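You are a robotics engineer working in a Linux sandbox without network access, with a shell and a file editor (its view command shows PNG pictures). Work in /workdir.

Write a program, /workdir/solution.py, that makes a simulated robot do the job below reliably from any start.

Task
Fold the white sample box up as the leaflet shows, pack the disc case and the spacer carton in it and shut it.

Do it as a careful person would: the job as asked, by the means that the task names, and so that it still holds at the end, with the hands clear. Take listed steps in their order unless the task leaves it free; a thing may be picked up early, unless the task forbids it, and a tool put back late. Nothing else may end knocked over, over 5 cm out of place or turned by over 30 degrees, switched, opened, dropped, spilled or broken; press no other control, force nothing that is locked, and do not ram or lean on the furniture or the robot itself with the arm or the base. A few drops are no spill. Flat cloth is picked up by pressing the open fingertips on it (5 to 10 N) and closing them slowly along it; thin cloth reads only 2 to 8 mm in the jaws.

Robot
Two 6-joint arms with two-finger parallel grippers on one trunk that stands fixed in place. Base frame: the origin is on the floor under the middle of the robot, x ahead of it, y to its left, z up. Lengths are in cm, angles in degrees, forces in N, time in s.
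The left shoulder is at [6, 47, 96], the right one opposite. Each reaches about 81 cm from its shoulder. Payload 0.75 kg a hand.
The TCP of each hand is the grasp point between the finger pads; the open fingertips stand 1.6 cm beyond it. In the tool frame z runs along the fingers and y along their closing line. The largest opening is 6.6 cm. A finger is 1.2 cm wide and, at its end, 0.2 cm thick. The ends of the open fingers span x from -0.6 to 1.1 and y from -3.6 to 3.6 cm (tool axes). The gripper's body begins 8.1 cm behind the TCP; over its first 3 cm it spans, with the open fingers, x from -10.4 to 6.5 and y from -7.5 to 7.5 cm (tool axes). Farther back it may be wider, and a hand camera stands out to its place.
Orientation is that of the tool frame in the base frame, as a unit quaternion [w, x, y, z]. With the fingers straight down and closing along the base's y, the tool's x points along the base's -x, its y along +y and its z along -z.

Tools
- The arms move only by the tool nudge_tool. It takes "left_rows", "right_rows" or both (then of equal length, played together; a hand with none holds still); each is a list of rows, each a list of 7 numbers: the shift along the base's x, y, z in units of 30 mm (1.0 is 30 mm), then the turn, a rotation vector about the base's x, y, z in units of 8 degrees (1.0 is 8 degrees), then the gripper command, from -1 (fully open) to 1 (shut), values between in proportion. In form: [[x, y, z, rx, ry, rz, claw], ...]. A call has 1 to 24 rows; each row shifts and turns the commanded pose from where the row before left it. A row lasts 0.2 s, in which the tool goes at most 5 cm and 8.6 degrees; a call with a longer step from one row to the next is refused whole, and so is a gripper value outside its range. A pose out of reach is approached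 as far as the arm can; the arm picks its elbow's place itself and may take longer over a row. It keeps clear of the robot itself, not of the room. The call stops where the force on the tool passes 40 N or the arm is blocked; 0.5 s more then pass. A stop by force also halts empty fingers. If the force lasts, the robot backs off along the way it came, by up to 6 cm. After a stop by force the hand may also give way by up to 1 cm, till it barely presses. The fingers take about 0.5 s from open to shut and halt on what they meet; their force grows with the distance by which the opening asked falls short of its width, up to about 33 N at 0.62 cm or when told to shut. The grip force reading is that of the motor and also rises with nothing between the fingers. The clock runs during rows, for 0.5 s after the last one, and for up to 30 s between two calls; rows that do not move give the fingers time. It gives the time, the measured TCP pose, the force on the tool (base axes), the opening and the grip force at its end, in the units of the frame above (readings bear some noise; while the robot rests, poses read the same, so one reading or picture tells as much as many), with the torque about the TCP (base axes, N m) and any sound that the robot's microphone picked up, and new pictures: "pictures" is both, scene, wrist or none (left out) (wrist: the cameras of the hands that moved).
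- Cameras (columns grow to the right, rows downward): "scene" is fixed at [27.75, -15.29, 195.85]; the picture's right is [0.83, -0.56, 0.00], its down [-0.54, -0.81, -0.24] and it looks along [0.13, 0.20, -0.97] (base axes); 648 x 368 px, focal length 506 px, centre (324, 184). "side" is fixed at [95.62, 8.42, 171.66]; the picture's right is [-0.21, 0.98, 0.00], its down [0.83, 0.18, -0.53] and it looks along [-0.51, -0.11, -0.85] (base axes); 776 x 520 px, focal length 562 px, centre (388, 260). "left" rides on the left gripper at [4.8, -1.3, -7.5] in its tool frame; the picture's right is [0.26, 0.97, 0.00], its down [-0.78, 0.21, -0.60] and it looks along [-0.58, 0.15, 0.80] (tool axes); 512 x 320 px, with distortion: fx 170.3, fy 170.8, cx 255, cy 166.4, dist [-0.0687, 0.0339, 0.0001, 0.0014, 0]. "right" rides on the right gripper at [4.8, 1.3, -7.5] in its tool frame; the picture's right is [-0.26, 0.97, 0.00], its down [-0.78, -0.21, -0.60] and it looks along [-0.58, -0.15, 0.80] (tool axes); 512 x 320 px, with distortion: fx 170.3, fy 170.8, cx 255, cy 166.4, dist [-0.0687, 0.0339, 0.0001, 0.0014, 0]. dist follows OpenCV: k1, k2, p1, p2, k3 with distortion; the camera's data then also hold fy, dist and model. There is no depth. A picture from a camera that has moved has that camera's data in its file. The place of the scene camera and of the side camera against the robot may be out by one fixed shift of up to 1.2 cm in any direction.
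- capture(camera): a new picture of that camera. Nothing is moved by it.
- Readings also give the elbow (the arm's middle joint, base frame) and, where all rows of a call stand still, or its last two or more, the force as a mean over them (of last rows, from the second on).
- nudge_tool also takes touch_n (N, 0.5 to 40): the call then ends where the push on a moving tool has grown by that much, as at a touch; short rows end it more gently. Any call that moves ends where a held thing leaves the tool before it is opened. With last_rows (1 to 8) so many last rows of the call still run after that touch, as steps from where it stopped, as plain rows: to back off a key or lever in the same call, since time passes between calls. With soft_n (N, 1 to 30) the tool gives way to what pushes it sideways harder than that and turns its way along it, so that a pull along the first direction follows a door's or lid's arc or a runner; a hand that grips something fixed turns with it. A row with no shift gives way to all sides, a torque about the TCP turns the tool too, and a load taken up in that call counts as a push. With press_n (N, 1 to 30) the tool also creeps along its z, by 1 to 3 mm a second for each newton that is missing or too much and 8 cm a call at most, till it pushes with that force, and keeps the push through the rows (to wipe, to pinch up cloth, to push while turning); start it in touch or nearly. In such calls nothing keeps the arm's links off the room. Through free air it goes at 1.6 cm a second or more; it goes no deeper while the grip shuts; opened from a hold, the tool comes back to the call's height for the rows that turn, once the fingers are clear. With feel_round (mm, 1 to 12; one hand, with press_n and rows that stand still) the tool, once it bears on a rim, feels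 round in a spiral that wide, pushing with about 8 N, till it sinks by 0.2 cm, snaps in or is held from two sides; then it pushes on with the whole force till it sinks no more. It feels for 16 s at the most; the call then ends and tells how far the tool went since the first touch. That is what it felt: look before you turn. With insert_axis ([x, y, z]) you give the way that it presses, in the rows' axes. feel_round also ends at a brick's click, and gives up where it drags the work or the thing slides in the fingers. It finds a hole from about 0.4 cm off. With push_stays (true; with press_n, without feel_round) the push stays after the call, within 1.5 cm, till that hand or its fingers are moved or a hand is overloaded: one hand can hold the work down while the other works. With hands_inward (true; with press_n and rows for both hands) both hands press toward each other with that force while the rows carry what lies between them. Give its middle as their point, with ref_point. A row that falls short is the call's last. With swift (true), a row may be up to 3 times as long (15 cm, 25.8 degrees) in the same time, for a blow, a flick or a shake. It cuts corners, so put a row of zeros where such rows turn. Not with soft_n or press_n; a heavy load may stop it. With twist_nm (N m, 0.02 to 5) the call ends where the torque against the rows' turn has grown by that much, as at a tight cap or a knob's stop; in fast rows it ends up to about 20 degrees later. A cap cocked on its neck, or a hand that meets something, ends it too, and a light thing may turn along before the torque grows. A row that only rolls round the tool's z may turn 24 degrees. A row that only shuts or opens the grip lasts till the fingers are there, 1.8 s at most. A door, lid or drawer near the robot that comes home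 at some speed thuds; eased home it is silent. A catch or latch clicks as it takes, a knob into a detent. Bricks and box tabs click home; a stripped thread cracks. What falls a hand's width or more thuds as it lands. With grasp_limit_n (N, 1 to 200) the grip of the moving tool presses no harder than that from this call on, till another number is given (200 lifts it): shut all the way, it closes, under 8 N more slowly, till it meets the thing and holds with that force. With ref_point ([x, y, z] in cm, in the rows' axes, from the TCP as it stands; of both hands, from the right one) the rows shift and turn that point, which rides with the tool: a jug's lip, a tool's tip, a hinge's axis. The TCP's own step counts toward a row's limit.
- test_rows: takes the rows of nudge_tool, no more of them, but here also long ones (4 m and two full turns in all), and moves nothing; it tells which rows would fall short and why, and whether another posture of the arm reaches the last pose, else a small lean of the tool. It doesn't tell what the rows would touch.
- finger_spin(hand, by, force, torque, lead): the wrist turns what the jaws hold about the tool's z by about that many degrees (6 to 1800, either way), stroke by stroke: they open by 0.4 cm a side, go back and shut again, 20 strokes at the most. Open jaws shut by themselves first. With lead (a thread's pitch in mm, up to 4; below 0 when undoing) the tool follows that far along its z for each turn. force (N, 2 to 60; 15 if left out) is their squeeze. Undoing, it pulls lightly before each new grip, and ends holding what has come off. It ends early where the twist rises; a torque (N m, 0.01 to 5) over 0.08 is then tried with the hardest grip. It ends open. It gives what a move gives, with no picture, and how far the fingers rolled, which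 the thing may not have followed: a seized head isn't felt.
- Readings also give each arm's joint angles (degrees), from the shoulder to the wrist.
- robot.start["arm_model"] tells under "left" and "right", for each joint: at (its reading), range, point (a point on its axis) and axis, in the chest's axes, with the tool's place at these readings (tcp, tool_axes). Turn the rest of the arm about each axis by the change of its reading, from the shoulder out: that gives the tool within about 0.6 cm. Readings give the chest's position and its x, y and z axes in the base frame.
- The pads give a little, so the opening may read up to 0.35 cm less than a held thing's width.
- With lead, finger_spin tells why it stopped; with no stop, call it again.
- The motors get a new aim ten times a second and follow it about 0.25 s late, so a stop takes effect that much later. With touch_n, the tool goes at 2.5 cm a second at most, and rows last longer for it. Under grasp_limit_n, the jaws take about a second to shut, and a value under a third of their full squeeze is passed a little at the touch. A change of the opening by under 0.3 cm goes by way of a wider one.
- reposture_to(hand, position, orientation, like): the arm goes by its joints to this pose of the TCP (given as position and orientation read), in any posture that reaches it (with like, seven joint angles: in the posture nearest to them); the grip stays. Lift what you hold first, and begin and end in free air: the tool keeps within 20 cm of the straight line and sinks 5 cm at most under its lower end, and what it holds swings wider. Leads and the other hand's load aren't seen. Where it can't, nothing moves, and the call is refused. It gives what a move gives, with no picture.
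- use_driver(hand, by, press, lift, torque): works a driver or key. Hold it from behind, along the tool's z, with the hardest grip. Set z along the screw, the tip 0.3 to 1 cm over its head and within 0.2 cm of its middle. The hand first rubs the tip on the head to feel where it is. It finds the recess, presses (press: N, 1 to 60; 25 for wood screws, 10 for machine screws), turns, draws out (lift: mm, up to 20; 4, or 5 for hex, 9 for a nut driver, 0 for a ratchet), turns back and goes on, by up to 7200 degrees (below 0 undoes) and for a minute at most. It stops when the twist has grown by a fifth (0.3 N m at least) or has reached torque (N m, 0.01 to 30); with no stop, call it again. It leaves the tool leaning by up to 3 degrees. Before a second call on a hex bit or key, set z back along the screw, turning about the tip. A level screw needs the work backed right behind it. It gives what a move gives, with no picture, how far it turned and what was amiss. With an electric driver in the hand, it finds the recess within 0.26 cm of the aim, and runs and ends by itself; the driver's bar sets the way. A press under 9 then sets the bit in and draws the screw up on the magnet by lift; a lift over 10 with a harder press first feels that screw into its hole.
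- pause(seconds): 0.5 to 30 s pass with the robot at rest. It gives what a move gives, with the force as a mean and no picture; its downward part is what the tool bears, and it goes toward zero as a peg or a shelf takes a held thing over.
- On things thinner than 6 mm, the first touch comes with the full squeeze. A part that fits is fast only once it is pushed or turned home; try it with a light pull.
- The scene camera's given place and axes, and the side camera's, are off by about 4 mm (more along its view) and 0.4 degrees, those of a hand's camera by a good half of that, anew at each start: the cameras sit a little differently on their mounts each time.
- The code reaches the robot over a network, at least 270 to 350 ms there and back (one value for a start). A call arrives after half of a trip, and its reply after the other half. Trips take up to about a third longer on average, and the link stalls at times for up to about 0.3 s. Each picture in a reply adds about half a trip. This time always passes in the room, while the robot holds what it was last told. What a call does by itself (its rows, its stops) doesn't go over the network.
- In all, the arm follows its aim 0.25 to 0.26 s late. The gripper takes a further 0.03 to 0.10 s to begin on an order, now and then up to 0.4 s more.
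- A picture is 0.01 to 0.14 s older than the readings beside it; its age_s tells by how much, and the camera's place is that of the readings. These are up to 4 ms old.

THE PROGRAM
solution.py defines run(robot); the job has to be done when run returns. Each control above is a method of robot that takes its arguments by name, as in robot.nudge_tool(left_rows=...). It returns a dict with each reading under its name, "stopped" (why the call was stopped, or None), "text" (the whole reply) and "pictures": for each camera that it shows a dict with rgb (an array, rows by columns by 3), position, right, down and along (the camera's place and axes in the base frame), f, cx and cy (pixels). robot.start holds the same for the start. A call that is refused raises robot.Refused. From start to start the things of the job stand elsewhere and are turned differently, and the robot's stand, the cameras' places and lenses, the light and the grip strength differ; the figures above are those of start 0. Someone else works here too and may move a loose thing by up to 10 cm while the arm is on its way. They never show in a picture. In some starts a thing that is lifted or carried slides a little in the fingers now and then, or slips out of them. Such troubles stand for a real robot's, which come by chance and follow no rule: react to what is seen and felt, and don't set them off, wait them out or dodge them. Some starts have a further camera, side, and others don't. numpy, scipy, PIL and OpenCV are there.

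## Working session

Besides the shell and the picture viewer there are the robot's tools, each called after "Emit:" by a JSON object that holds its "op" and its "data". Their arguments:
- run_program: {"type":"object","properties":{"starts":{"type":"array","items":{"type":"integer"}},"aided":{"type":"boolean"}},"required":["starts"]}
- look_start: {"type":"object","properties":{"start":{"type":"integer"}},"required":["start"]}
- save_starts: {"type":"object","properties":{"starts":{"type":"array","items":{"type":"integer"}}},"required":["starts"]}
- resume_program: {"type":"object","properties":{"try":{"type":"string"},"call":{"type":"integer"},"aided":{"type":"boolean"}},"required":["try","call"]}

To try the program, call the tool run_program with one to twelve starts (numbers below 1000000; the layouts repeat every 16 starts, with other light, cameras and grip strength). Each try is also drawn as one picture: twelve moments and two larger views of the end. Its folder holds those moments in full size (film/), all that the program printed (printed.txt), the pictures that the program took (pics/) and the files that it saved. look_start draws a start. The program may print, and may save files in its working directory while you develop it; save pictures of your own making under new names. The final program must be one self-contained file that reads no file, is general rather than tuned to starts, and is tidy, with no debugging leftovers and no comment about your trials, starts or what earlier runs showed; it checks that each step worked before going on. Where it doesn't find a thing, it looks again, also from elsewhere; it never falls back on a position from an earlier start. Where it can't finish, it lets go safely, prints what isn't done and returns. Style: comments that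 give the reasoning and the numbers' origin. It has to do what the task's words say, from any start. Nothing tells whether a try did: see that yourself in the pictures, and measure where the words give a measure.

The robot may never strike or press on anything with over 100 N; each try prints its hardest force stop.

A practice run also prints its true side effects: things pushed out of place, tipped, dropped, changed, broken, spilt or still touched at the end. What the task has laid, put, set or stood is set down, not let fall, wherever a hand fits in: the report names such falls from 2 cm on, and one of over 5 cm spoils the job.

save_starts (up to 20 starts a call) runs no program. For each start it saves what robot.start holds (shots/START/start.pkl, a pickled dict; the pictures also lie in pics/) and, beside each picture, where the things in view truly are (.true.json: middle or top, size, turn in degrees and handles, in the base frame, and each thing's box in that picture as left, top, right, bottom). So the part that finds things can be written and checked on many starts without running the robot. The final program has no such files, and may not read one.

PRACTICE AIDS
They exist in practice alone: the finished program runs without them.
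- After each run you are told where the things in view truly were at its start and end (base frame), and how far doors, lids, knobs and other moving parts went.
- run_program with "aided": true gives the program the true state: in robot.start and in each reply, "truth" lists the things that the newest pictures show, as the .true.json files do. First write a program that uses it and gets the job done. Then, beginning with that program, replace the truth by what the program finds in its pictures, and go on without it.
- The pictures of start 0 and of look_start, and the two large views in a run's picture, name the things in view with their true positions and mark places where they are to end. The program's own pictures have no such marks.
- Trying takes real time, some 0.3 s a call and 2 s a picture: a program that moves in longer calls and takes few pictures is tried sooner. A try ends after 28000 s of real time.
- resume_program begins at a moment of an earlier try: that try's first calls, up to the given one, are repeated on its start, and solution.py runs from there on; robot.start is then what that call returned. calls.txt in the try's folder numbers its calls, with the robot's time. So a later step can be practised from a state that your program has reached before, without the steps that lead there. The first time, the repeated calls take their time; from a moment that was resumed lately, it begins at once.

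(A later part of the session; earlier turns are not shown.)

```bash
cd /workdir; ls; ls src dev runs; wc -l src/*.py dev/*.py
```

```text
dev
pics
runs
shots
solution.py
src
start0
dev:
a.png
b.png
ba.py
build.sh
common.py
devlib.py
e.py
err.pkl
fake.py
fit.py
fit2.py
fit3.py
fit4.py
geom.py
head.py
kin.py
last.sh
lib0.py
m0.png
m1.png
m2.png
mont.py
ratchet.py
rect.py
rect2.py
rock.py
t1.py
t2.py
t3.py
t4.py
t5.py
t6.py
tips.py
views.pkl
vis0.py

runs:
002_start7
003_start9
004_start9
005_start9
006_start12
006_start9
007_start12
008_start13
009_start9
010_start9
011_start9
012_start9
013_start5
014_start13
015_start13
016_start13
017_start13
018_start13
019_start12
020_start13
021_start13
022_start13
023_start13
024_start13
025_start13
026_start13
027_start13
028_start13

src:
a_base.py
b_arm.py
c_box.py
d_vision.py
e_rig.py
   54 src/a_base.py
  135 src/b_arm.py
  113 src/c_box.py
  300 src/d_vision.py
   76 src/e_rig.py
   57 dev/ba.py
   18 dev/common.py
   77 dev/devlib.py
   61 dev/e.py
   32 dev/fake.py
   23 dev/fit.py
   22 dev/fit2.py
   13 dev/fit3.py
   11 dev/fit4.py
   21 dev/geom.py
    5 dev/head.py
   22 dev/kin.py
   74 dev/lib0.py
   12 dev/mont.py
   61 dev/ratchet.py
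   12 dev/rect.py
   17 dev/rect2.py
   34 dev/rock.py
   20 dev/t1.py
   50 dev/t2.py
    6 dev/t3.py
   15 dev/t4.py
   19 dev/t5.py
   63 dev/t6.py
   15 dev/tips.py
   68 dev/vis0.py
 1506 total
```

View /workdir/dev/a.png

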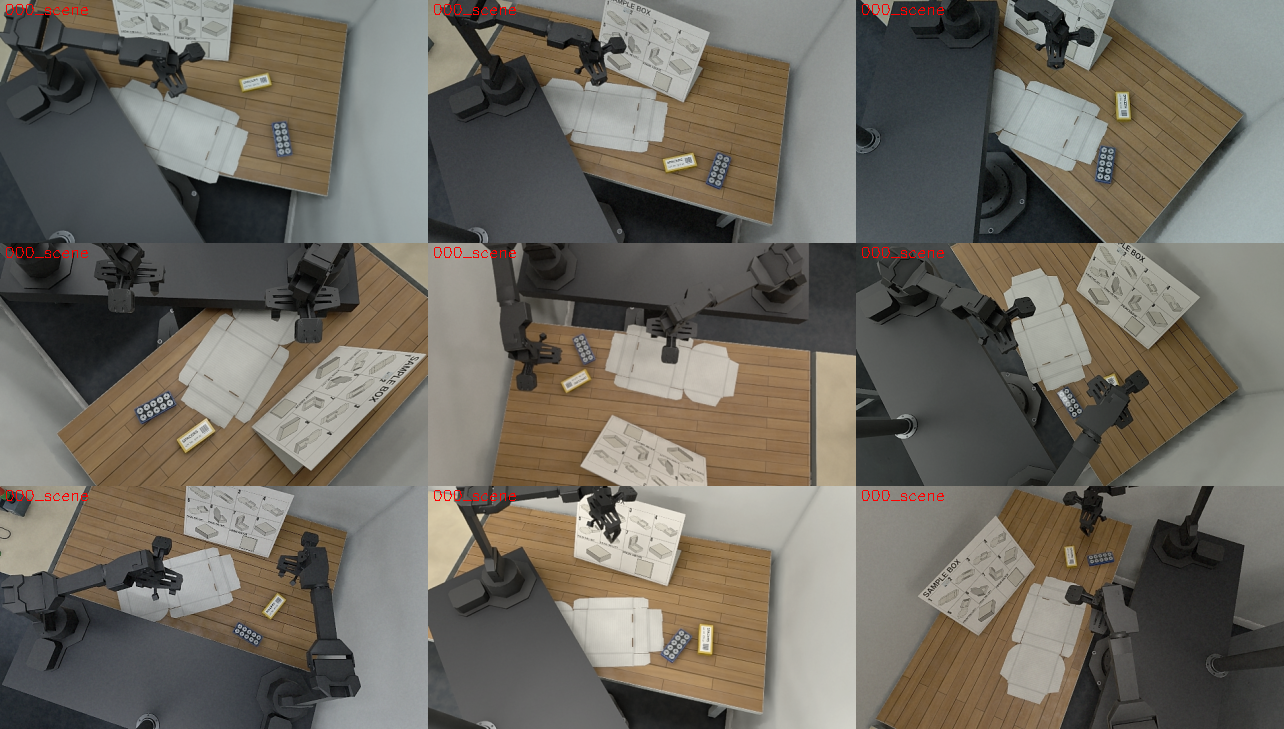

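```bash
cd /workdir; cat src/a_base.py src/b_arm.py src/c_box.py
```

```text
"""Folds the white sample box, packs the disc case and the spacer carton, and shuts the lid.

Units are cm, N and degrees, except for joint angles and filter states (radians).
"""
import cv2
import numpy as np
from scipy.ndimage import gaussian_filter1d, map_coordinates
from scipy.spatial.transform import Rotation

EX, EY, EZ = np.eye(3)
HANDS = ("left", "right")


class Failed(Exception):
    """A step that could not be done; its text is printed at the end."""


def vec(*values):
    return np.array(values, float)


def unit(v):
    v = np.asarray(v, float)
    return v / np.linalg.norm(v)


def turn(rotvec):
    """Rotation matrix of a rotation vector in radians."""
    return cv2.Rodrigues(np.asarray(rotvec, float))[0]


def rot(axis, degrees):
    return turn(unit(axis) * np.radians(degrees))


def rotvec(matrix):
    return Rotation.from_matrix(matrix).as_rotvec()


def cross(a, b):
    """Like np.cross for arrays of 3-vectors, but several times faster on small ones."""
    return a[..., [1, 2, 0]] * b[..., [2, 0, 1]] - a[..., [2, 0, 1]] * b[..., [1, 2, 0]]


def frame(z, y):
    """Tool axes with the fingers along z and their closing line as near to y as may be."""
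    z = unit(z)
    y = unit(np.asarray(y, float) - z * np.dot(y, z))
    return np.array([cross(y, z), y, z]).T


def wrap(degrees):
    return (degrees + 180) % 360 - 180


# ---------------------------------------------------------------- the arms

JOINTS = [0, 1, 3, 4, 5, 6]     # the third of the seven readings belongs to no joint
TIP = vec(0.37, 0, 1.6)         # midway between the fingertips, from the TCP; x as the pictures show it
OPEN = 6.6
# Joint stiffness in N cm per radian, measured as motor torque over (aim - reading).
STIFFNESS = vec(8600, 26500, 22700, 2000, 10000, 1000)


class Arm:
    """Kinematics of one arm, and the aim that its motors were last given.

    A pose is that of the point midway between the fingertips. With all readings at zero the arm
    points straight up, and its joints turn about z, y, y, z, y, z.
    """

    def __init__(self, name, start):
        model = start["arm_model"][name]
        home, axes, points = (np.array(model[k], float)[JOINTS] for k in ("at", "axis", "point"))
        self.name = name
        self.sense = np.sign(axes[0, 2])            # the left arm is the mirror image of the right
        self.shoulder = points[1] + start["chest position"]
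        self.upper = (points[2] - points[1]) @ rot(EZ, self.sense * home[0]) @ rot(EY, home[1]) * [1, 0, 1]
        self.forearm = np.linalg.norm(points[4] - points[2])
        self.hand = TIP + EZ * np.linalg.norm(model["tcp"] - points[4])
        self.limits = np.radians(model["range"])[JOINTS]
        self.error = np.zeros(6)     # true joint angles minus read ones, as the cameras tell
        self.trim = np.zeros((2, 6))  # what the feed-forward has missed, going down and going up
        self.heading = np.zeros(6)   # per joint, -1..1: the side on which friction is being met
        self.came = np.zeros(6)      # the heading with which the last move ended
        self.opening = OPEN          # as asked
        self.load = np.zeros(3)      # force that the hand is asked to exert
        self.read(start)
        self.goal = self.q.copy()    # joint readings that the arm is meant to have
        self.aim = None              # unknown until the first absolute move

    def links(self, q):
        """Pose, and the direction of and a point on each joint's axis."""
        up = self.sense * EZ
        R, p = np.eye(3), self.shoulder
        axes, points = np.empty((6, 3)), np.empty((6, 3))
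        for i, (axis, link) in enumerate(((up, 0), (EY, self.upper), (EY, EZ * self.forearm), (up, 0), (EY, 0),
                                          (up, self.hand))):
            axes[i], points[i] = R @ axis, p
            R = R @ turn(axis * q[i])
            p = p + R @ (link * np.ones(3))
        return p, R, axes, points

    def fk(self, q):
        p, R, axes, points = self.links(q)
        return p, R, np.vstack([cross(axes, p - points).T, axes.T])

    def ik(self, p, R, near=None):
        """Joint angles for a pose, elbow up, the wrist's in the posture next to near; or None."""
        x, y, z = p - R @ self.hand - self.shoulder
        out, upper, slant = np.hypot(x, y), np.linalg.norm(self.upper), np.arctan2(self.upper[0], self.upper[2])
        cosine = (out ** 2 + z ** 2 - upper ** 2 - self.forearm ** 2) / (2 * upper * self.forearm)
        if abs(cosine) >= 1:
            return None
        waist, bend = np.arctan2(y, x), np.arccos(cosine)
        lift = np.arctan2(out, z) - np.arctan2(self.forearm * np.sin(bend), upper + self.forearm * cosine)
        M = (turn(EZ * waist) @ turn(EY * (lift + bend))).T @ R
        roll, pitch, spin = np.arctan2(M[1, 2], M[0, 2]), np.arccos(np.clip(M[2, 2], -1, 1)), np.arctan2(M[2, 1], -M[2, 0])
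        q = vec(waist * self.sense, lift - slant, bend + slant, roll * self.sense, pitch, spin * self.sense)
        if near is not None:
            other = q * [1, 1, 1, 1, -1, 1] + [0, 0, 0, np.pi, 0, np.pi]
            q = min((near + (c - near + np.pi) % (2 * np.pi) - np.pi for c in (q, other)),
                    key=lambda c: np.abs(c - near).sum())
        return q

    def read(self, reply):
        """The joint readings are rounded to 0.1 degree (1 mm); the pose readings are finer."""
        w, x, y, z = reply[self.name + "_orientation"]
        R = Rotation.from_quat([x, y, z, w]).as_matrix()
        p = np.array(reply[self.name + "_position"]) + R @ TIP
        q = np.radians(reply[self.name + "_joint angles"])[JOINTS]
        p1, R1, J = self.fk(q)
        weight = vec(1, 1, 1, 10, 10, 10)
        J = J * weight[:, None]
        self.q = q + np.linalg.solve(J.T @ J + np.eye(6), J.T @ (np.r_[p - p1, rotvec(R @ R1.T)] * weight))
        self.gap = reply[self.name + "_opening"]
        self.force = np.array(reply[self.name + "_force"], float)

    def pose(self):
        """Where the fingertips truly are, as far as is known."""
        return self.fk(self.q + self.error)[:2]

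    def target(self):
        return self.fk(self.goal + self.error)[:2]

    def slack(self, q):
        """Sag and friction of each joint, as the angle by which the aim has to lead.

        Fitted to free moves; the shoulder's share grows with the lever of the hand's weight.
        """
        p, R, axes, points = self.links(q)
        lever = cross(axes[1], p - 13.6 * R[:, 2] - points[1])[2] / 50
        sag = vec(0, 0.47 + 1.73 * lever, -0.35, 0, 0, 0)
        friction = vec(0.12, 0.17 + 0.76 * abs(lever), 0.5, 0.25, 0.3, 0.25)
        return np.radians(sag), np.radians(friction)

    @staticmethod
    def sides(heading):
        return np.array([1 - heading, 1 + heading]) / 2

    def aim_for(self, q, load):
        sag, friction = self.slack(q)
        push = self.fk(q)[2][:3].T @ load / STIFFNESS
        return self.fk(q + sag + friction * self.heading + push + (self.trim * self.sides(self.heading)).sum(0))[:2]

    def learn(self):
        """After a move in free air: adjusts the feed-forward by what the arm has missed."""
        miss = self.goal - self.q
        self.trim = np.clip(self.trim + 0.7 * miss * self.sides(self.came) * np.abs(self.came), -0.02, 0.02)

    def rows_to(self, q, opening, load):
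        """Rows (mostly one) that lead the aim to where the arm comes to rest at readings q."""
        self.heading = np.clip(self.heading + (q - self.goal) / np.radians(0.08), -1, 1)
        self.goal, self.opening, self.load = q, opening, load
        (p0, R0), (p1, R1) = self.aim, self.aim_for(q, load)
        self.aim = p1, R1
        shift = (p1 - R1 @ TIP) - (p0 - R0 @ TIP)
        spin = np.degrees(rotvec(R1 @ R0.T))
        n = int(max(np.linalg.norm(shift) / 4.9, np.linalg.norm(spin) / 8.5)) + 1
        claw = float(np.clip(1 - 2 * opening / OPEN, -1, 1))
        return [[*map(float, shift / 3 / n), *map(float, spin / 8 / n), claw]] * n

    def rows_to_rest(self):
        """A joint whose aim stays at the edge of its friction creeps on by 1 mm a second. So
        the aim waits one row for the arm to arrive and then returns to the middle."""
        rows = self.rows_to(self.goal, self.opening, self.load)
        self.came, self.heading = self.heading, np.zeros(6)
        return rows + self.rows_to(self.goal, self.opening, self.load)


# ---------------------------------------------------------------- the box

CARD = 0.3      # thickness of the board; every hinge lies in its middle
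TABLE = 74.0


def make_panels():
    """The blank lying flat: name -> (parent, point on the hinge, outward direction, outline).

    The box frame has its origin on the table under the floor's middle, y toward the lid and x
    toward the right side. The sizes were measured in close pictures of the blank.
    """
    def both(half):
        return half + [(-x, y) for x, y in half[::-1]]

    panels = {
        "floor": (None, (0, 0), (0, 0), both([(9.15, -9.15), (9.15, 9.15)])),
        "front": ("floor", (0, -9.15), (0, -1), both([(9.25, -14.24), (9.25, -9.15)])),
        "top": ("front", (0, -14.24), (0, -1), both([(8.89, -14.93), (8.89, -14.24)])),
        "inner": ("top", (0, -14.93), (0, -1), both([(3.2, -19.87), (3.2, -20.16), (6.85, -20.16), (6.85, -19.87),
                                                     (8.61, -19.87), (8.89, -14.93)])),
        "back": ("floor", (0, 9.15), (0, 1), both([(9.2, 9.15), (9.2, 14.27)])),
        "lid": ("back", (0, 14.27), (0, 1), both([(8.68, 14.27), (8.68, 31.52)])),
        "tuck": ("lid", (0, 31.52), (0, 1), both([(8.24, 31.52), (7.05, 35.83)])),
    }
    for name, s in (("right", 1), ("left", -1)):
        def mirrored(outline, t=1):
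            return [(s * x, t * y) for x, y in outline][::s * t]

        panels[name + " side"] = ("floor", (s * 9.15, 0), (s, 0),
                                  mirrored([(9.15, -8.8), (14.26, -8.8), (14.26, 8.8), (9.15, 8.8)]))
        for end, t, tip in (("front", -1, 14.83), ("back", 1, 14.67)):
            panels[f"{name} {end} ear"] = (name + " side", (s * 11.7, t * 8.8), (0, t), mirrored(
                [(9.5, 8.8), (14.07, 8.8), (14.07, tip - 2), (13.07, tip), (9.5, tip)], t))
        panels[name + " wing"] = ("lid", (s * 8.68, 23), (s, 0), mirrored(
            [(8.68, 14.8), (9.94, 15.22), (11.12, 16.33), (12.07, 17.75), (13.0, 19.59), (13.0, 29.21), (8.68, 30.93)]))
    return {name: (parent, vec(*hinge, CARD / 2), vec(*out, 0), np.array(outline, float))
            for name, (parent, hinge, out, outline) in panels.items()}


PANELS = make_panels()
NAMES = list(PANELS)
HINGES = NAMES[1:]


def fold(angles):
    """For each panel, the rotation and shift from flat coordinates to the box frame."""
    placed = {"floor": (np.eye(3), np.zeros(3))}
    for name in HINGES:
        parent, hinge, out, _ = PANELS[name]
        R0, t0 = placed[parent]
        R = R0 @ rot(cross(out, EZ), angles.get(name, 0))
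        placed[name] = R, R0 @ hinge + t0 - R @ hinge
    return placed


def chain(name):
    """The hinges between a panel and the floor."""
    return [] if name == "floor" else [name] + chain(PANELS[name][0])


def make_marks(spacing=0.45):
    """Points along what a picture shows of the box: the cut edges, and dark lines on the inner
    face. Each has its panel, its place on the flat blank, its normal, and for a line the hinge
    that has to lie flat for it to show (floor: none)."""
    lines = []
    for name, (parent, hinge, out, outline) in PANELS.items():
        joints = [PANELS[n] for n in HINGES if n == name or PANELS[n][0] == name]
        for a, b in zip(outline, np.roll(outline, -1, 0)):
            creased = [max(abs((e - at[:2]) @ way[:2]) for e in (a, b)) < 0.02 for _, at, way, _ in joints]
            if not any(creased):
                lines.append((name, a, b, None))
            elif name not in ("top", "inner") and abs((a - hinge[:2]) @ out[:2]) < 0.02 and parent:
                lines.append((name, a + 0.05 * (b - a), b + 0.05 * (a - b), name))
    lines += [("floor", vec(s * 3.4, -8.5), vec(s * 6.7, -8.5), "floor") for s in (1, -1)]     # the slots
    rows = []
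    for name, a, b, crease in lines:
        length = np.linalg.norm(b - a)
        n = int(length / spacing / (2 if crease in HINGES else 1)) * (length > 1.2)
        rows += [(NAMES.index(name), NAMES.index(crease) if crease else -1, *(a + (b - a) * (k + 0.5) / n), CARD / 2,
                  (b - a)[1] / length, (a - b)[0] / length, 0) for k in range(n)]
    rows = np.array(rows)
    return rows[:, 0].astype(int), rows[:, 1].astype(int), rows[:, 2:5], rows[:, 5:8]


MARK_PANEL, MARK_CREASE, MARK_POINT, MARK_NORMAL = make_marks()


def inside(outline, xy):
    """Which of the points lie in the polygon."""
    a, b = outline, np.roll(outline, -1, 0)
    x, y = xy[:, :1], xy[:, 1:2]
    spans = (a[:, 1] > y) != (b[:, 1] > y)
    at = a[:, 0] + (y - a[:, 1]) * (b[:, 0] - a[:, 0]) / (b[:, 1] - a[:, 1] + 1e-12)
    return (spans & (x < at)).sum(1) % 2 == 1


def first_hit(placed, eye, points):
    """For rays from eye through points: the nearest panel met (-1: none) and how far along."""
    hit, reach = np.full(len(points), -1), np.full(len(points), np.inf)
    for index, name in enumerate(NAMES):
        R, t = placed[name]
        e, d = (eye - t) @ R, (points - eye) @ R
        outline = PANELS[name][3]
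        for face in (0, CARD):
            s = (face - e[2]) / (d[:, 2] + 1e-12)
            xy = e[:2] + s[:, None] * d[:, :2]
            near = np.flatnonzero((s > 0) & (s < reach) & (xy > outline.min(0)).all(1) & (xy < outline.max(0)).all(1))
            near = near[inside(outline, xy[near])]
            hit[near], reach[near] = index, s[near]
    return hit, reach
```

```bash
cd /workdir; cat src/d_vision.py src/e_rig.py
```

```text
# ---------------------------------------------------------------- seeing

class View:
    """One picture with its camera's data; R and p are the camera's axes and place."""

    def __init__(self, name, picture):
        self.name = name
        self.rgb = np.asarray(picture["rgb"], np.float32)
        self.given = np.array([picture[k] for k in ("right", "down", "along")], float).T, vec(*picture["position"])
        self.R, self.p = self.given
        self.focal = vec(picture["f"], picture.get("fy", picture["f"]))
        self.centre = vec(picture["cx"], picture["cy"])
        self.dist = picture.get("dist", np.zeros(5))
        # Blue sets white board off best against brown wood. The robot is nearly black.
        blue = cv2.GaussianBlur(self.rgb[..., 2], (0, 0), 0.7)
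        self.white = np.percentile(blue, 95)
        self.blue = blue
        smooth = cv2.GaussianBlur(self.rgb, (0, 0), 1)
        dark = smooth.max(2) + 1.5 * (smooth[..., 0] - smooth[..., 2]).clip(0) < 0.36 * self.white
        self.dark = cv2.dilate(dark.astype(np.uint8), np.ones((5, 5)))

    def pixels(self, points):
        local = (points - self.p) @ self.R
        x, y = (np.clip(local[..., i] / np.maximum(local[..., 2], 0.1), -3, 3) for i in (0, 1))
        k1, k2, p1, p2, k3 = self.dist
        r2 = x * x + y * y
        s = 1 + r2 * (k1 + r2 * (k2 + r2 * k3))
        bent = x * s + 2 * p1 * x * y + p2 * (r2 + 2 * x * x), y * s + p1 * (r2 + 2 * y * y) + 2 * p2 * x * y
        return np.stack(bent, -1) * self.focal + self.centre

    def shows(self, uv, margin=3):
        return (uv > margin).all(-1) & (uv < vec(*self.rgb.shape[1::-1]) - 1 - margin).all(-1)

    def sample(self, image, uv, order=1):
        return map_coordinates(image, [uv[..., 1], uv[..., 0]], order=order, mode="nearest")


def make_finger_outline():
    """Points on the open fingers' outline near their tips, as the hand's camera sees it: place
    (from the point between the tips), direction of the edge, and a point inside that finger."""
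    rows = []
    for s in (1, -1):
        for start, way in (((0.48, 3.54, 0), (0.44, 0.78, -2)), ((0.48, 3.3, 0), (-0.8, 0, 0)),
                           ((-0.48, 3.3, 0), (-0.87, 0.22, -2.5))):
            start, way = vec(*start) * [1, s, 1], vec(*way) * [1, s, 1]
            rows += [(start + k * way, unit(way), vec(0, 3.7 * s, -1)) for k in np.linspace(0.2, 1, 7)]
    return np.array(rows).transpose(1, 0, 2)


FINGER_OUTLINE = make_finger_outline()


class Tracker:
    """A Kalman filter over the box, its hinges, the arms' joint errors and the cameras' mounts.

    It is fed with the distances between the edges of the modelled box and those in a picture.
    """

    STEP = 0.5      # px between the samples across an edge

    def __init__(self, arms):
        self.arms = arms
        degree = np.radians(1)
        self.play = vec(0.15, 0.15, 0.2, 0.5, 0.5, 0.6) * degree
        spreads = {"box": vec(1, 1, 0.3, 3 * degree), "hinges": np.full(len(HINGES), 0.2 * degree)}
        for hand in HANDS:
            spreads[hand + " zero"] = vec(1.5, 1, 1.5, 3.5, 3, 3) * degree
            spreads[hand + " play"] = self.play
            spreads[hand] = np.r_[[0.25] * 3, [0.2 * degree] * 3]
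        for camera in ("scene", "side"):
            spreads[camera] = np.r_[[0.7] * 3, [0.3 * degree] * 3]
        ends = np.cumsum([len(s) for s in spreads.values()])
        self.at = {name: slice(end - len(s), end) for (name, s), end in zip(spreads.items(), ends)}
        self.P = np.diag(np.concatenate(list(spreads.values())) ** 2)
        self.x = np.zeros(len(self.P))
        self.x[2] = TABLE
        self.seen_at = {hand: arms[hand].q.copy() for hand in HANDS}
        self.rng = np.random.default_rng(0)

    # -- what is believed

    def box(self):
        """Axes and origin of the box frame."""
        return turn(EZ * self.x[3]), self.x[:3].copy()

    def angles(self):
        return dict(zip(HINGES, np.degrees(self.x[self.at["hinges"]])))

    def index(self, hinge):
        return self.at["hinges"].start + HINGES.index(hinge)

    def placed(self, angles=None):
        """For each panel, the rotation and shift from flat coordinates to the base frame."""
        B, c = self.box()
        return {name: (B @ R, B @ t + c) for name, (R, t) in fold({**self.angles(), **(angles or {})}).items()}

    def expect(self, hinge, angle, spread):
        i = self.index(hinge)
        self.P[i, :] = self.P[:, i] = 0
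        self.x[i], self.P[i, i] = np.radians(angle), np.radians(spread) ** 2

    def disturb(self, shift, spin):
        """The box may have slid by about this much."""
        self.P[[0, 1, 3], [0, 1, 3]] += vec(shift, shift, np.radians(spin)) ** 2

    def age(self, hand, least=0.0):
        """The play in the joints is taken up anew as an arm moves or is loaded."""
        q, part = self.arms[hand].q, self.at[hand + " play"]
        keep = np.exp(-np.degrees(np.linalg.norm(q - self.seen_at[hand])) / 60 - least)
        self.seen_at[hand] = q.copy()
        self.x[part] *= keep
        self.P[part, :] *= keep
        self.P[:, part] *= keep
        self.P[part, part] += np.diag(self.play ** 2 * (1 - keep ** 2))
        self.publish()

    def publish(self):
        for hand in HANDS:
            self.arms[hand].error = self.x[self.at[hand + " zero"]] + self.x[self.at[hand + " play"]]

    # -- measuring

    def aim(self, view):
        """Puts the view's camera where it is believed to be.

        Returns the twists (turn, shift at the origin) by which each state moves the camera.
        """
        twists = np.zeros((len(self.x), 6))
        R, p = view.given
        if view.name in HANDS:
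            arm = self.arms[view.name]
            p0, R0 = arm.links(arm.q)[:2]
            p1, R1, axes, points = arm.links(arm.q + arm.error)
            R, p = R1 @ R0.T @ R, p1 + R1 @ R0.T @ (p - p0)
            for part in (" zero", " play"):
                twists[self.at[view.name + part]] = np.hstack([axes, cross(points, axes)])
        mount = self.x[self.at[view.name]]
        view.R, view.p = R @ turn(mount[3:]), p + R @ mount[:3]
        twists[self.at[view.name]] = np.block([[np.zeros((3, 3)), R.T], [R.T, cross(view.p, R.T)]])
        return twists

    def outline(self, view, placed):
        """The visible marks: place, pixel, normal in the picture, panel, px per cm across them,
        and their kind (0: an edge before the table, 1: before another panel, 2: a dark line)."""
        R = np.array([placed[n][0] for n in NAMES])[MARK_PANEL]
        X = np.einsum("nij,nj->ni", R, MARK_POINT) + np.array([placed[n][1] for n in NAMES])[MARK_PANEL]
        out, up = np.einsum("nij,nj->ni", R, MARK_NORMAL), R[:, :, 2]
        # The cut faces are brown, so the white ends at the rim of the face turned to the camera.
        facing = ((view.p - X) * up).sum(1)
        X = X + up * (CARD / 2 * np.sign(facing))[:, None]
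        uv = view.pixels(X)
        tangent = view.pixels(X + 0.05 * cross(up, out)) - uv
        normal = tangent[:, ::-1] * [1, -1] / (np.linalg.norm(tangent, axis=1)[:, None] + 1e-9)
        scale = ((view.pixels(X + 0.05 * out) - uv) * normal).sum(1) / 0.05
        normal, scale = normal * np.sign(scale)[:, None], np.abs(scale)
        line, distance = MARK_CREASE >= 0, np.linalg.norm(X - view.p, axis=1)
        flat = np.r_[True, np.abs(self.x[self.at["hinges"]]) < 0.1][MARK_CREASE]
        keep = np.flatnonzero(view.shows(uv) & ((X - view.p) @ view.R[:, 2] > 2) & (scale > 0.7)
                              & (np.abs(facing) > 0.1 * distance) & (~line | flat & (facing > 0) & (scale > 3.5)))
        margin = out[keep] * np.minimum(2.5 / scale[keep], 1.5)[:, None]
        within, beside = ((first_hit(placed, view.p, X[keep] + s * margin)[1] - 1) * distance[keep] for s in (-0.6, 1))
        free = (within > -0.3) & (beside > np.where(line[keep], -0.3, 0.6))
        keep, kind = keep[free], np.where(line[keep], 2, np.isfinite(beside))[free]
        return X[keep], uv[keep], normal[keep], MARK_PANEL[keep], scale[keep], kind

    def gradients(self, view, twists, placed, X, uv, normal, panel):
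        """How far each state moves each point across its edge, in px."""
        g = np.stack([((view.pixels(X + 0.01 * e) - uv) * normal).sum(1) / 0.01 for e in np.eye(3)], 1)
        lever = np.hstack([cross(X, g), g])
        J = -lever @ twists.T
        J[:, :3] += g
        J[:, 3] += lever @ np.r_[EZ, cross(self.x[:3], EZ)]
        for name in HINGES:
            _, hinge, out, _ = PANELS[name]
            R, t = placed[name]
            axis = R @ cross(out, EZ)
            moved = np.isin(panel, [i for i, other in enumerate(NAMES) if name in chain(other)])
            J[:, self.index(name)] = moved * (lever @ np.r_[axis, cross(R @ hinge + t, axis)])
        return J

    def profiles(self, view, uv, normal, scale, kind, radius):
        """How clearly (1: well) each mark shows at each offset across it, out to radius px."""
        offsets = np.arange(-radius - 6, radius + 6.1, self.STEP)
        grid = uv[:, None] + normal[:, None] * offsets[:, None]
        along = normal[:, None, ::-1] * [1, -1]
        shade = sum(view.sample(view.blue, grid + k * along) for k in (-1.5, 0, 1.5)) / 3
        level = cv2.dilate(shade, np.ones((1, 13))) + 0.1 * view.white
        slope = -np.gradient(shade, self.STEP, axis=1) / level
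        # Against wood the board is brighter by half or more; against board only shading differs.
        strength = np.where(kind[:, None] == 0, np.maximum(slope, 0) / 0.09, np.abs(slope) / 0.04)
        for i in np.flatnonzero(kind == 2):     # a crease is 0.5 cm wide and about a tenth darker
            width = np.clip(0.17 * scale[i], 1, 3) / self.STEP
            strength[i] = np.maximum(gaussian_filter1d(shade[i], width, order=2), 0) * width ** 2 / level[i] / 0.02
        dark = (view.sample(view.dark, grid, 0) > 0) & (kind[:, None] < 2)
        strength[dark | ~view.shows(grid, 1)] = 0
        return offsets[12:-12], strength[:, 12:-12]

    def search(self, J, offsets, strength, root, prior):
        """The shift of the state, within its uncertainty, that lays most points on edges."""
        U, size, Vt = np.linalg.svd(J @ root, full_matrices=False)
        n = max(1, min(8, int((size > 0.5 * len(J) ** 0.5).sum())))
        moves, best = U[:, :n] * size[:n], np.zeros(n)
        rows = np.arange(len(J))
        for scale in (1.3, 0.6, 0.3, 0.15):
            blur = max(1.0, 0.22 * scale * size[0] / len(J) ** 0.5) / self.STEP
            field = cv2.dilate(np.minimum(strength, 1), np.ones((1, int(blur) | 1)))
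            field = cv2.GaussianBlur(field, (2 * int(2 * blur) + 1, 1), blur)
            tries = best + scale * self.rng.standard_normal((1200, n))
            tries[0] = best
            at = np.rint((tries @ moves.T - offsets[0]) / self.STEP).astype(int).clip(0, len(offsets) - 1)
            score = field[rows, at].sum(1) - 0.3 * ((tries + Vt[:n] @ prior) ** 2).sum(1)
            best = tries[score.argmax()]
        return Vt[:n].T @ best

    def find_fingers(self, view):
        """Tells where a hand's camera sits, from the outline of the open fingers in its picture."""
        arm, part = self.arms[view.name], self.at[view.name]
        if np.trace(self.P[part, part][:3, :3]) < 0.07 ** 2:
            return
        self.aim(view)
        p, R = arm.pose()
        X, along, core = (a @ R.T for a in FINGER_OUTLINE)
        X, shift = X + p, np.zeros(3)
        image = cv2.GaussianBlur(view.rgb.max(2), (0, 0), 0.6)
        for radius in (10, 7, 4, 2.5, 2):
            uv = view.pixels(X - view.R @ shift)
            normal = (view.pixels(X - view.R @ shift + 0.05 * along) - uv)[:, ::-1] * [1, -1]
            normal *= (np.sign(((uv - view.pixels(core + p - view.R @ shift)) * normal).sum(1))
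                       / np.linalg.norm(normal, axis=1))[:, None]
            offsets = np.arange(-radius, radius + 0.1, 0.25)
            slope = np.gradient(view.sample(image, uv[:, None] + normal[:, None] * offsets[:, None], 3), axis=1)
            miss, found = offsets[slope.argmax(1)], slope.max(1) > 0.02 * view.white
            J = np.stack([((view.pixels(X - view.R @ (shift + 0.01 * e)) - uv) * normal).sum(1) / 0.01 for e in np.eye(3)], 1)
            step = np.zeros(3)
            for _ in range(4):
                weight = found / (1 + ((miss - J @ step) / (radius / 5)) ** 2)
                H = J.T @ (J * weight[:, None]) + 4 * np.eye(3)
                step = np.linalg.solve(H, J.T @ (weight * miss))
            shift += step
        if (found & (np.abs(miss - J @ step) < 0.7)).mean() > 0.8:
            rows = np.eye(len(self.x))[part][:3]
            gain = self.P @ rows.T @ np.linalg.inv(rows @ self.P @ rows.T + np.linalg.inv(H) + 0.02 ** 2 * np.eye(3))
            self.x += gain @ shift
            self.P -= gain @ rows @ self.P
            self.publish()

    def update(self, view):
        """Fits the model to a picture. Returns the share of the expected edge points that were
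        found, and their number; a fit that finds too few changes nothing."""
        if view.name in HANDS:
            self.age(view.name, 0.15)
        start = self.x.copy()
        values, vectors = np.linalg.eigh(self.P)
        root = vectors * np.sqrt(np.maximum(values, 0))
        z = np.zeros(len(start))        # the change of the state, in standard deviations
        for radius in (None, None, 6, 4, 3, 2.5):
            twists, placed = self.aim(view), self.placed()
            X, uv, normal, panel, scale, kind = self.outline(view, placed)
            if len(X) < 15:
                found = np.zeros(0, bool)
                break
            J = self.gradients(view, twists, placed, X, uv, normal, panel)
            A = J @ root
            if radius is None:
                spread = np.linalg.norm(A, axis=1).mean()
                if spread > 1.2:
                    offsets, strength = self.profiles(view, uv, normal, scale, kind, int(min(70, 4 * spread + 4)))
                    z = z + self.search(J, offsets, strength, root, z)
            else:
                offsets, strength = self.profiles(view, uv, normal, scale, kind, radius)
                rows = np.arange(len(X))
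                peak = (strength * np.exp(-0.5 * (offsets / radius) ** 2)).argmax(1).clip(1, len(offsets) - 2)
                for _ in range(2):
                    peak = (peak - 1 + strength[rows[:, None], peak[:, None] + [-1, 0, 1]].argmax(1)).clip(1, len(offsets) - 2)
                a, b, c = (strength[rows, peak + k] for k in (-1, 0, 1))
                found = (b > 0.35) & (b >= a) & (b >= c) & (a > 0) & (c > 0)
                miss = offsets[peak] + self.STEP * 0.5 * (a - c) / np.minimum(a - 2 * b + c, -1e-9) * found
                step = np.zeros(len(z))
                for _ in range(5):
                    # Neighbouring points share their errors, so each counts as 1 px uncertain.
                    weight = found * np.minimum(b, 1) * np.where(kind == 0, 1, 0.4) / (1 + ((miss - A @ step) / (radius / 4)) ** 2)
                    H = A.T @ (A * weight[:, None]) + np.eye(len(z))
                    step = np.linalg.solve(H, A.T @ (weight * miss) - z)
                z = z + step
                found &= np.abs(miss - A @ step) < 1.2
            self.x = start + root @ z
            self.publish()
        clear = view.sample(view.dark, uv, 0) == 0
        share = found.sum() / max(1, clear.sum())
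        self.last = uv, found, z
        if found.sum() < 20 or share < 0.45:
            self.x = start
            self.publish()
            self.aim(view)
            return 0.0, int(found.sum())
        self.P = root @ np.linalg.solve(H, root.T)
        self.aim(view)
        return share, int(found.sum())


# ---------------------------------------------------------------- moving

class Rig:
    """Both arms, the cameras and the tracker."""

    def __init__(self, robot):
        self.robot = robot
        self.arms = {hand: Arm(hand, robot.start) for hand in HANDS}
        self.tracker = Tracker(self.arms)
        self.reply = robot.start

    def take(self, reply):
        self.reply = reply
        for hand, arm in self.arms.items():
            arm.read(reply)
            self.tracker.age(hand)

    def swing(self, hand, q):
        """Goes by the joints to readings q. This also makes the aim known again."""
        arm = self.arms[hand]
        arm.heading = np.sign(q - arm.q)
        arm.goal, arm.load = q, np.zeros(3)
        arm.aim = p, R = arm.aim_for(q, arm.load)
        x, y, z, w = Rotation.from_matrix(R).as_quat().tolist()
        self.take(self.robot.reposture_to(hand=hand, position=(p - R @ TIP).tolist(), orientation=[w, x, y, z],
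                                          like=np.insert(np.degrees(q), 2, 0).tolist()))

    def rows(self, hand, way, step=2.0):
        """Rows along waypoints (place, axes, opening, load); None keeps a value as it is."""
        arm, rows = self.arms[hand], []
        for point in way:
            now = (*arm.target(), arm.opening, arm.load)
            p, R, opening, load = (b if a is None else a for a, b in zip([*point] + [None] * 4, now))
            spin = rotvec(R @ now[1].T)
            n = int(max(np.linalg.norm(p - now[0]) / step, np.degrees(np.linalg.norm(spin)) / min(7, 3.5 * step))) + 1
            for s in np.arange(1, n + 1) / n:
                q = arm.ik(now[0] + s * (p - now[0]), turn(s * spin) @ now[1], arm.goal + arm.error)
                if q is None:
                    raise Failed("a pose is out of the %s arm's reach" % hand)
                rows += arm.rows_to(q - arm.error, now[2] + s * (opening - now[2]), now[3] + s * (load - now[3]))
        return rows + arm.rows_to_rest()

    def play(self, rows, **options):
        """Plays rows for one or both hands; the shorter list is filled with standing rows."""
        n = max(len(r) for r in rows.values())
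        rows = {hand: r + [[0] * 6 + r[-1][6:]] * (n - len(r)) for hand, r in rows.items()}
        for i in range(0, n, 24):
            self.take(self.robot.nudge_tool(**{hand + "_rows": r[i:i + 24] for hand, r in rows.items()}, **options))
            if self.reply["stopped"]:
                raise Failed("the arm was stopped: " + self.reply["stopped"])

    def move(self, hand, *way, step=2.0, **options):
        self.play({hand: self.rows(hand, way, step)}, **options)

    def settle(self, hand, p=None, R=None, within=0.1):
        """Brings a hand in free air to rest at its target."""
        arm = self.arms[hand]
        p0, R0 = arm.target()
        p, R = p0 if p is None else p, R0 if R is None else R
        if np.linalg.norm(p - p0) > 0.02 or np.linalg.norm(R - R0) > 0.002:
            self.move(hand, (p, R))
        for _ in range(4):
            if np.linalg.norm(arm.pose()[0] - p) < within:
                break
            arm.learn()
            arm.goal = arm.q.copy()
            self.move(hand, (p, R))

    def look(self, camera):
        view = View(camera, self.robot.capture(camera=camera)["pictures"][camera])
        if camera in HANDS and self.arms[camera].gap > OPEN - 0.05 and not self.arms[camera].load.any():
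            self.tracker.find_fingers(view)
        self.fit = self.tracker.update(view)
        return view
```

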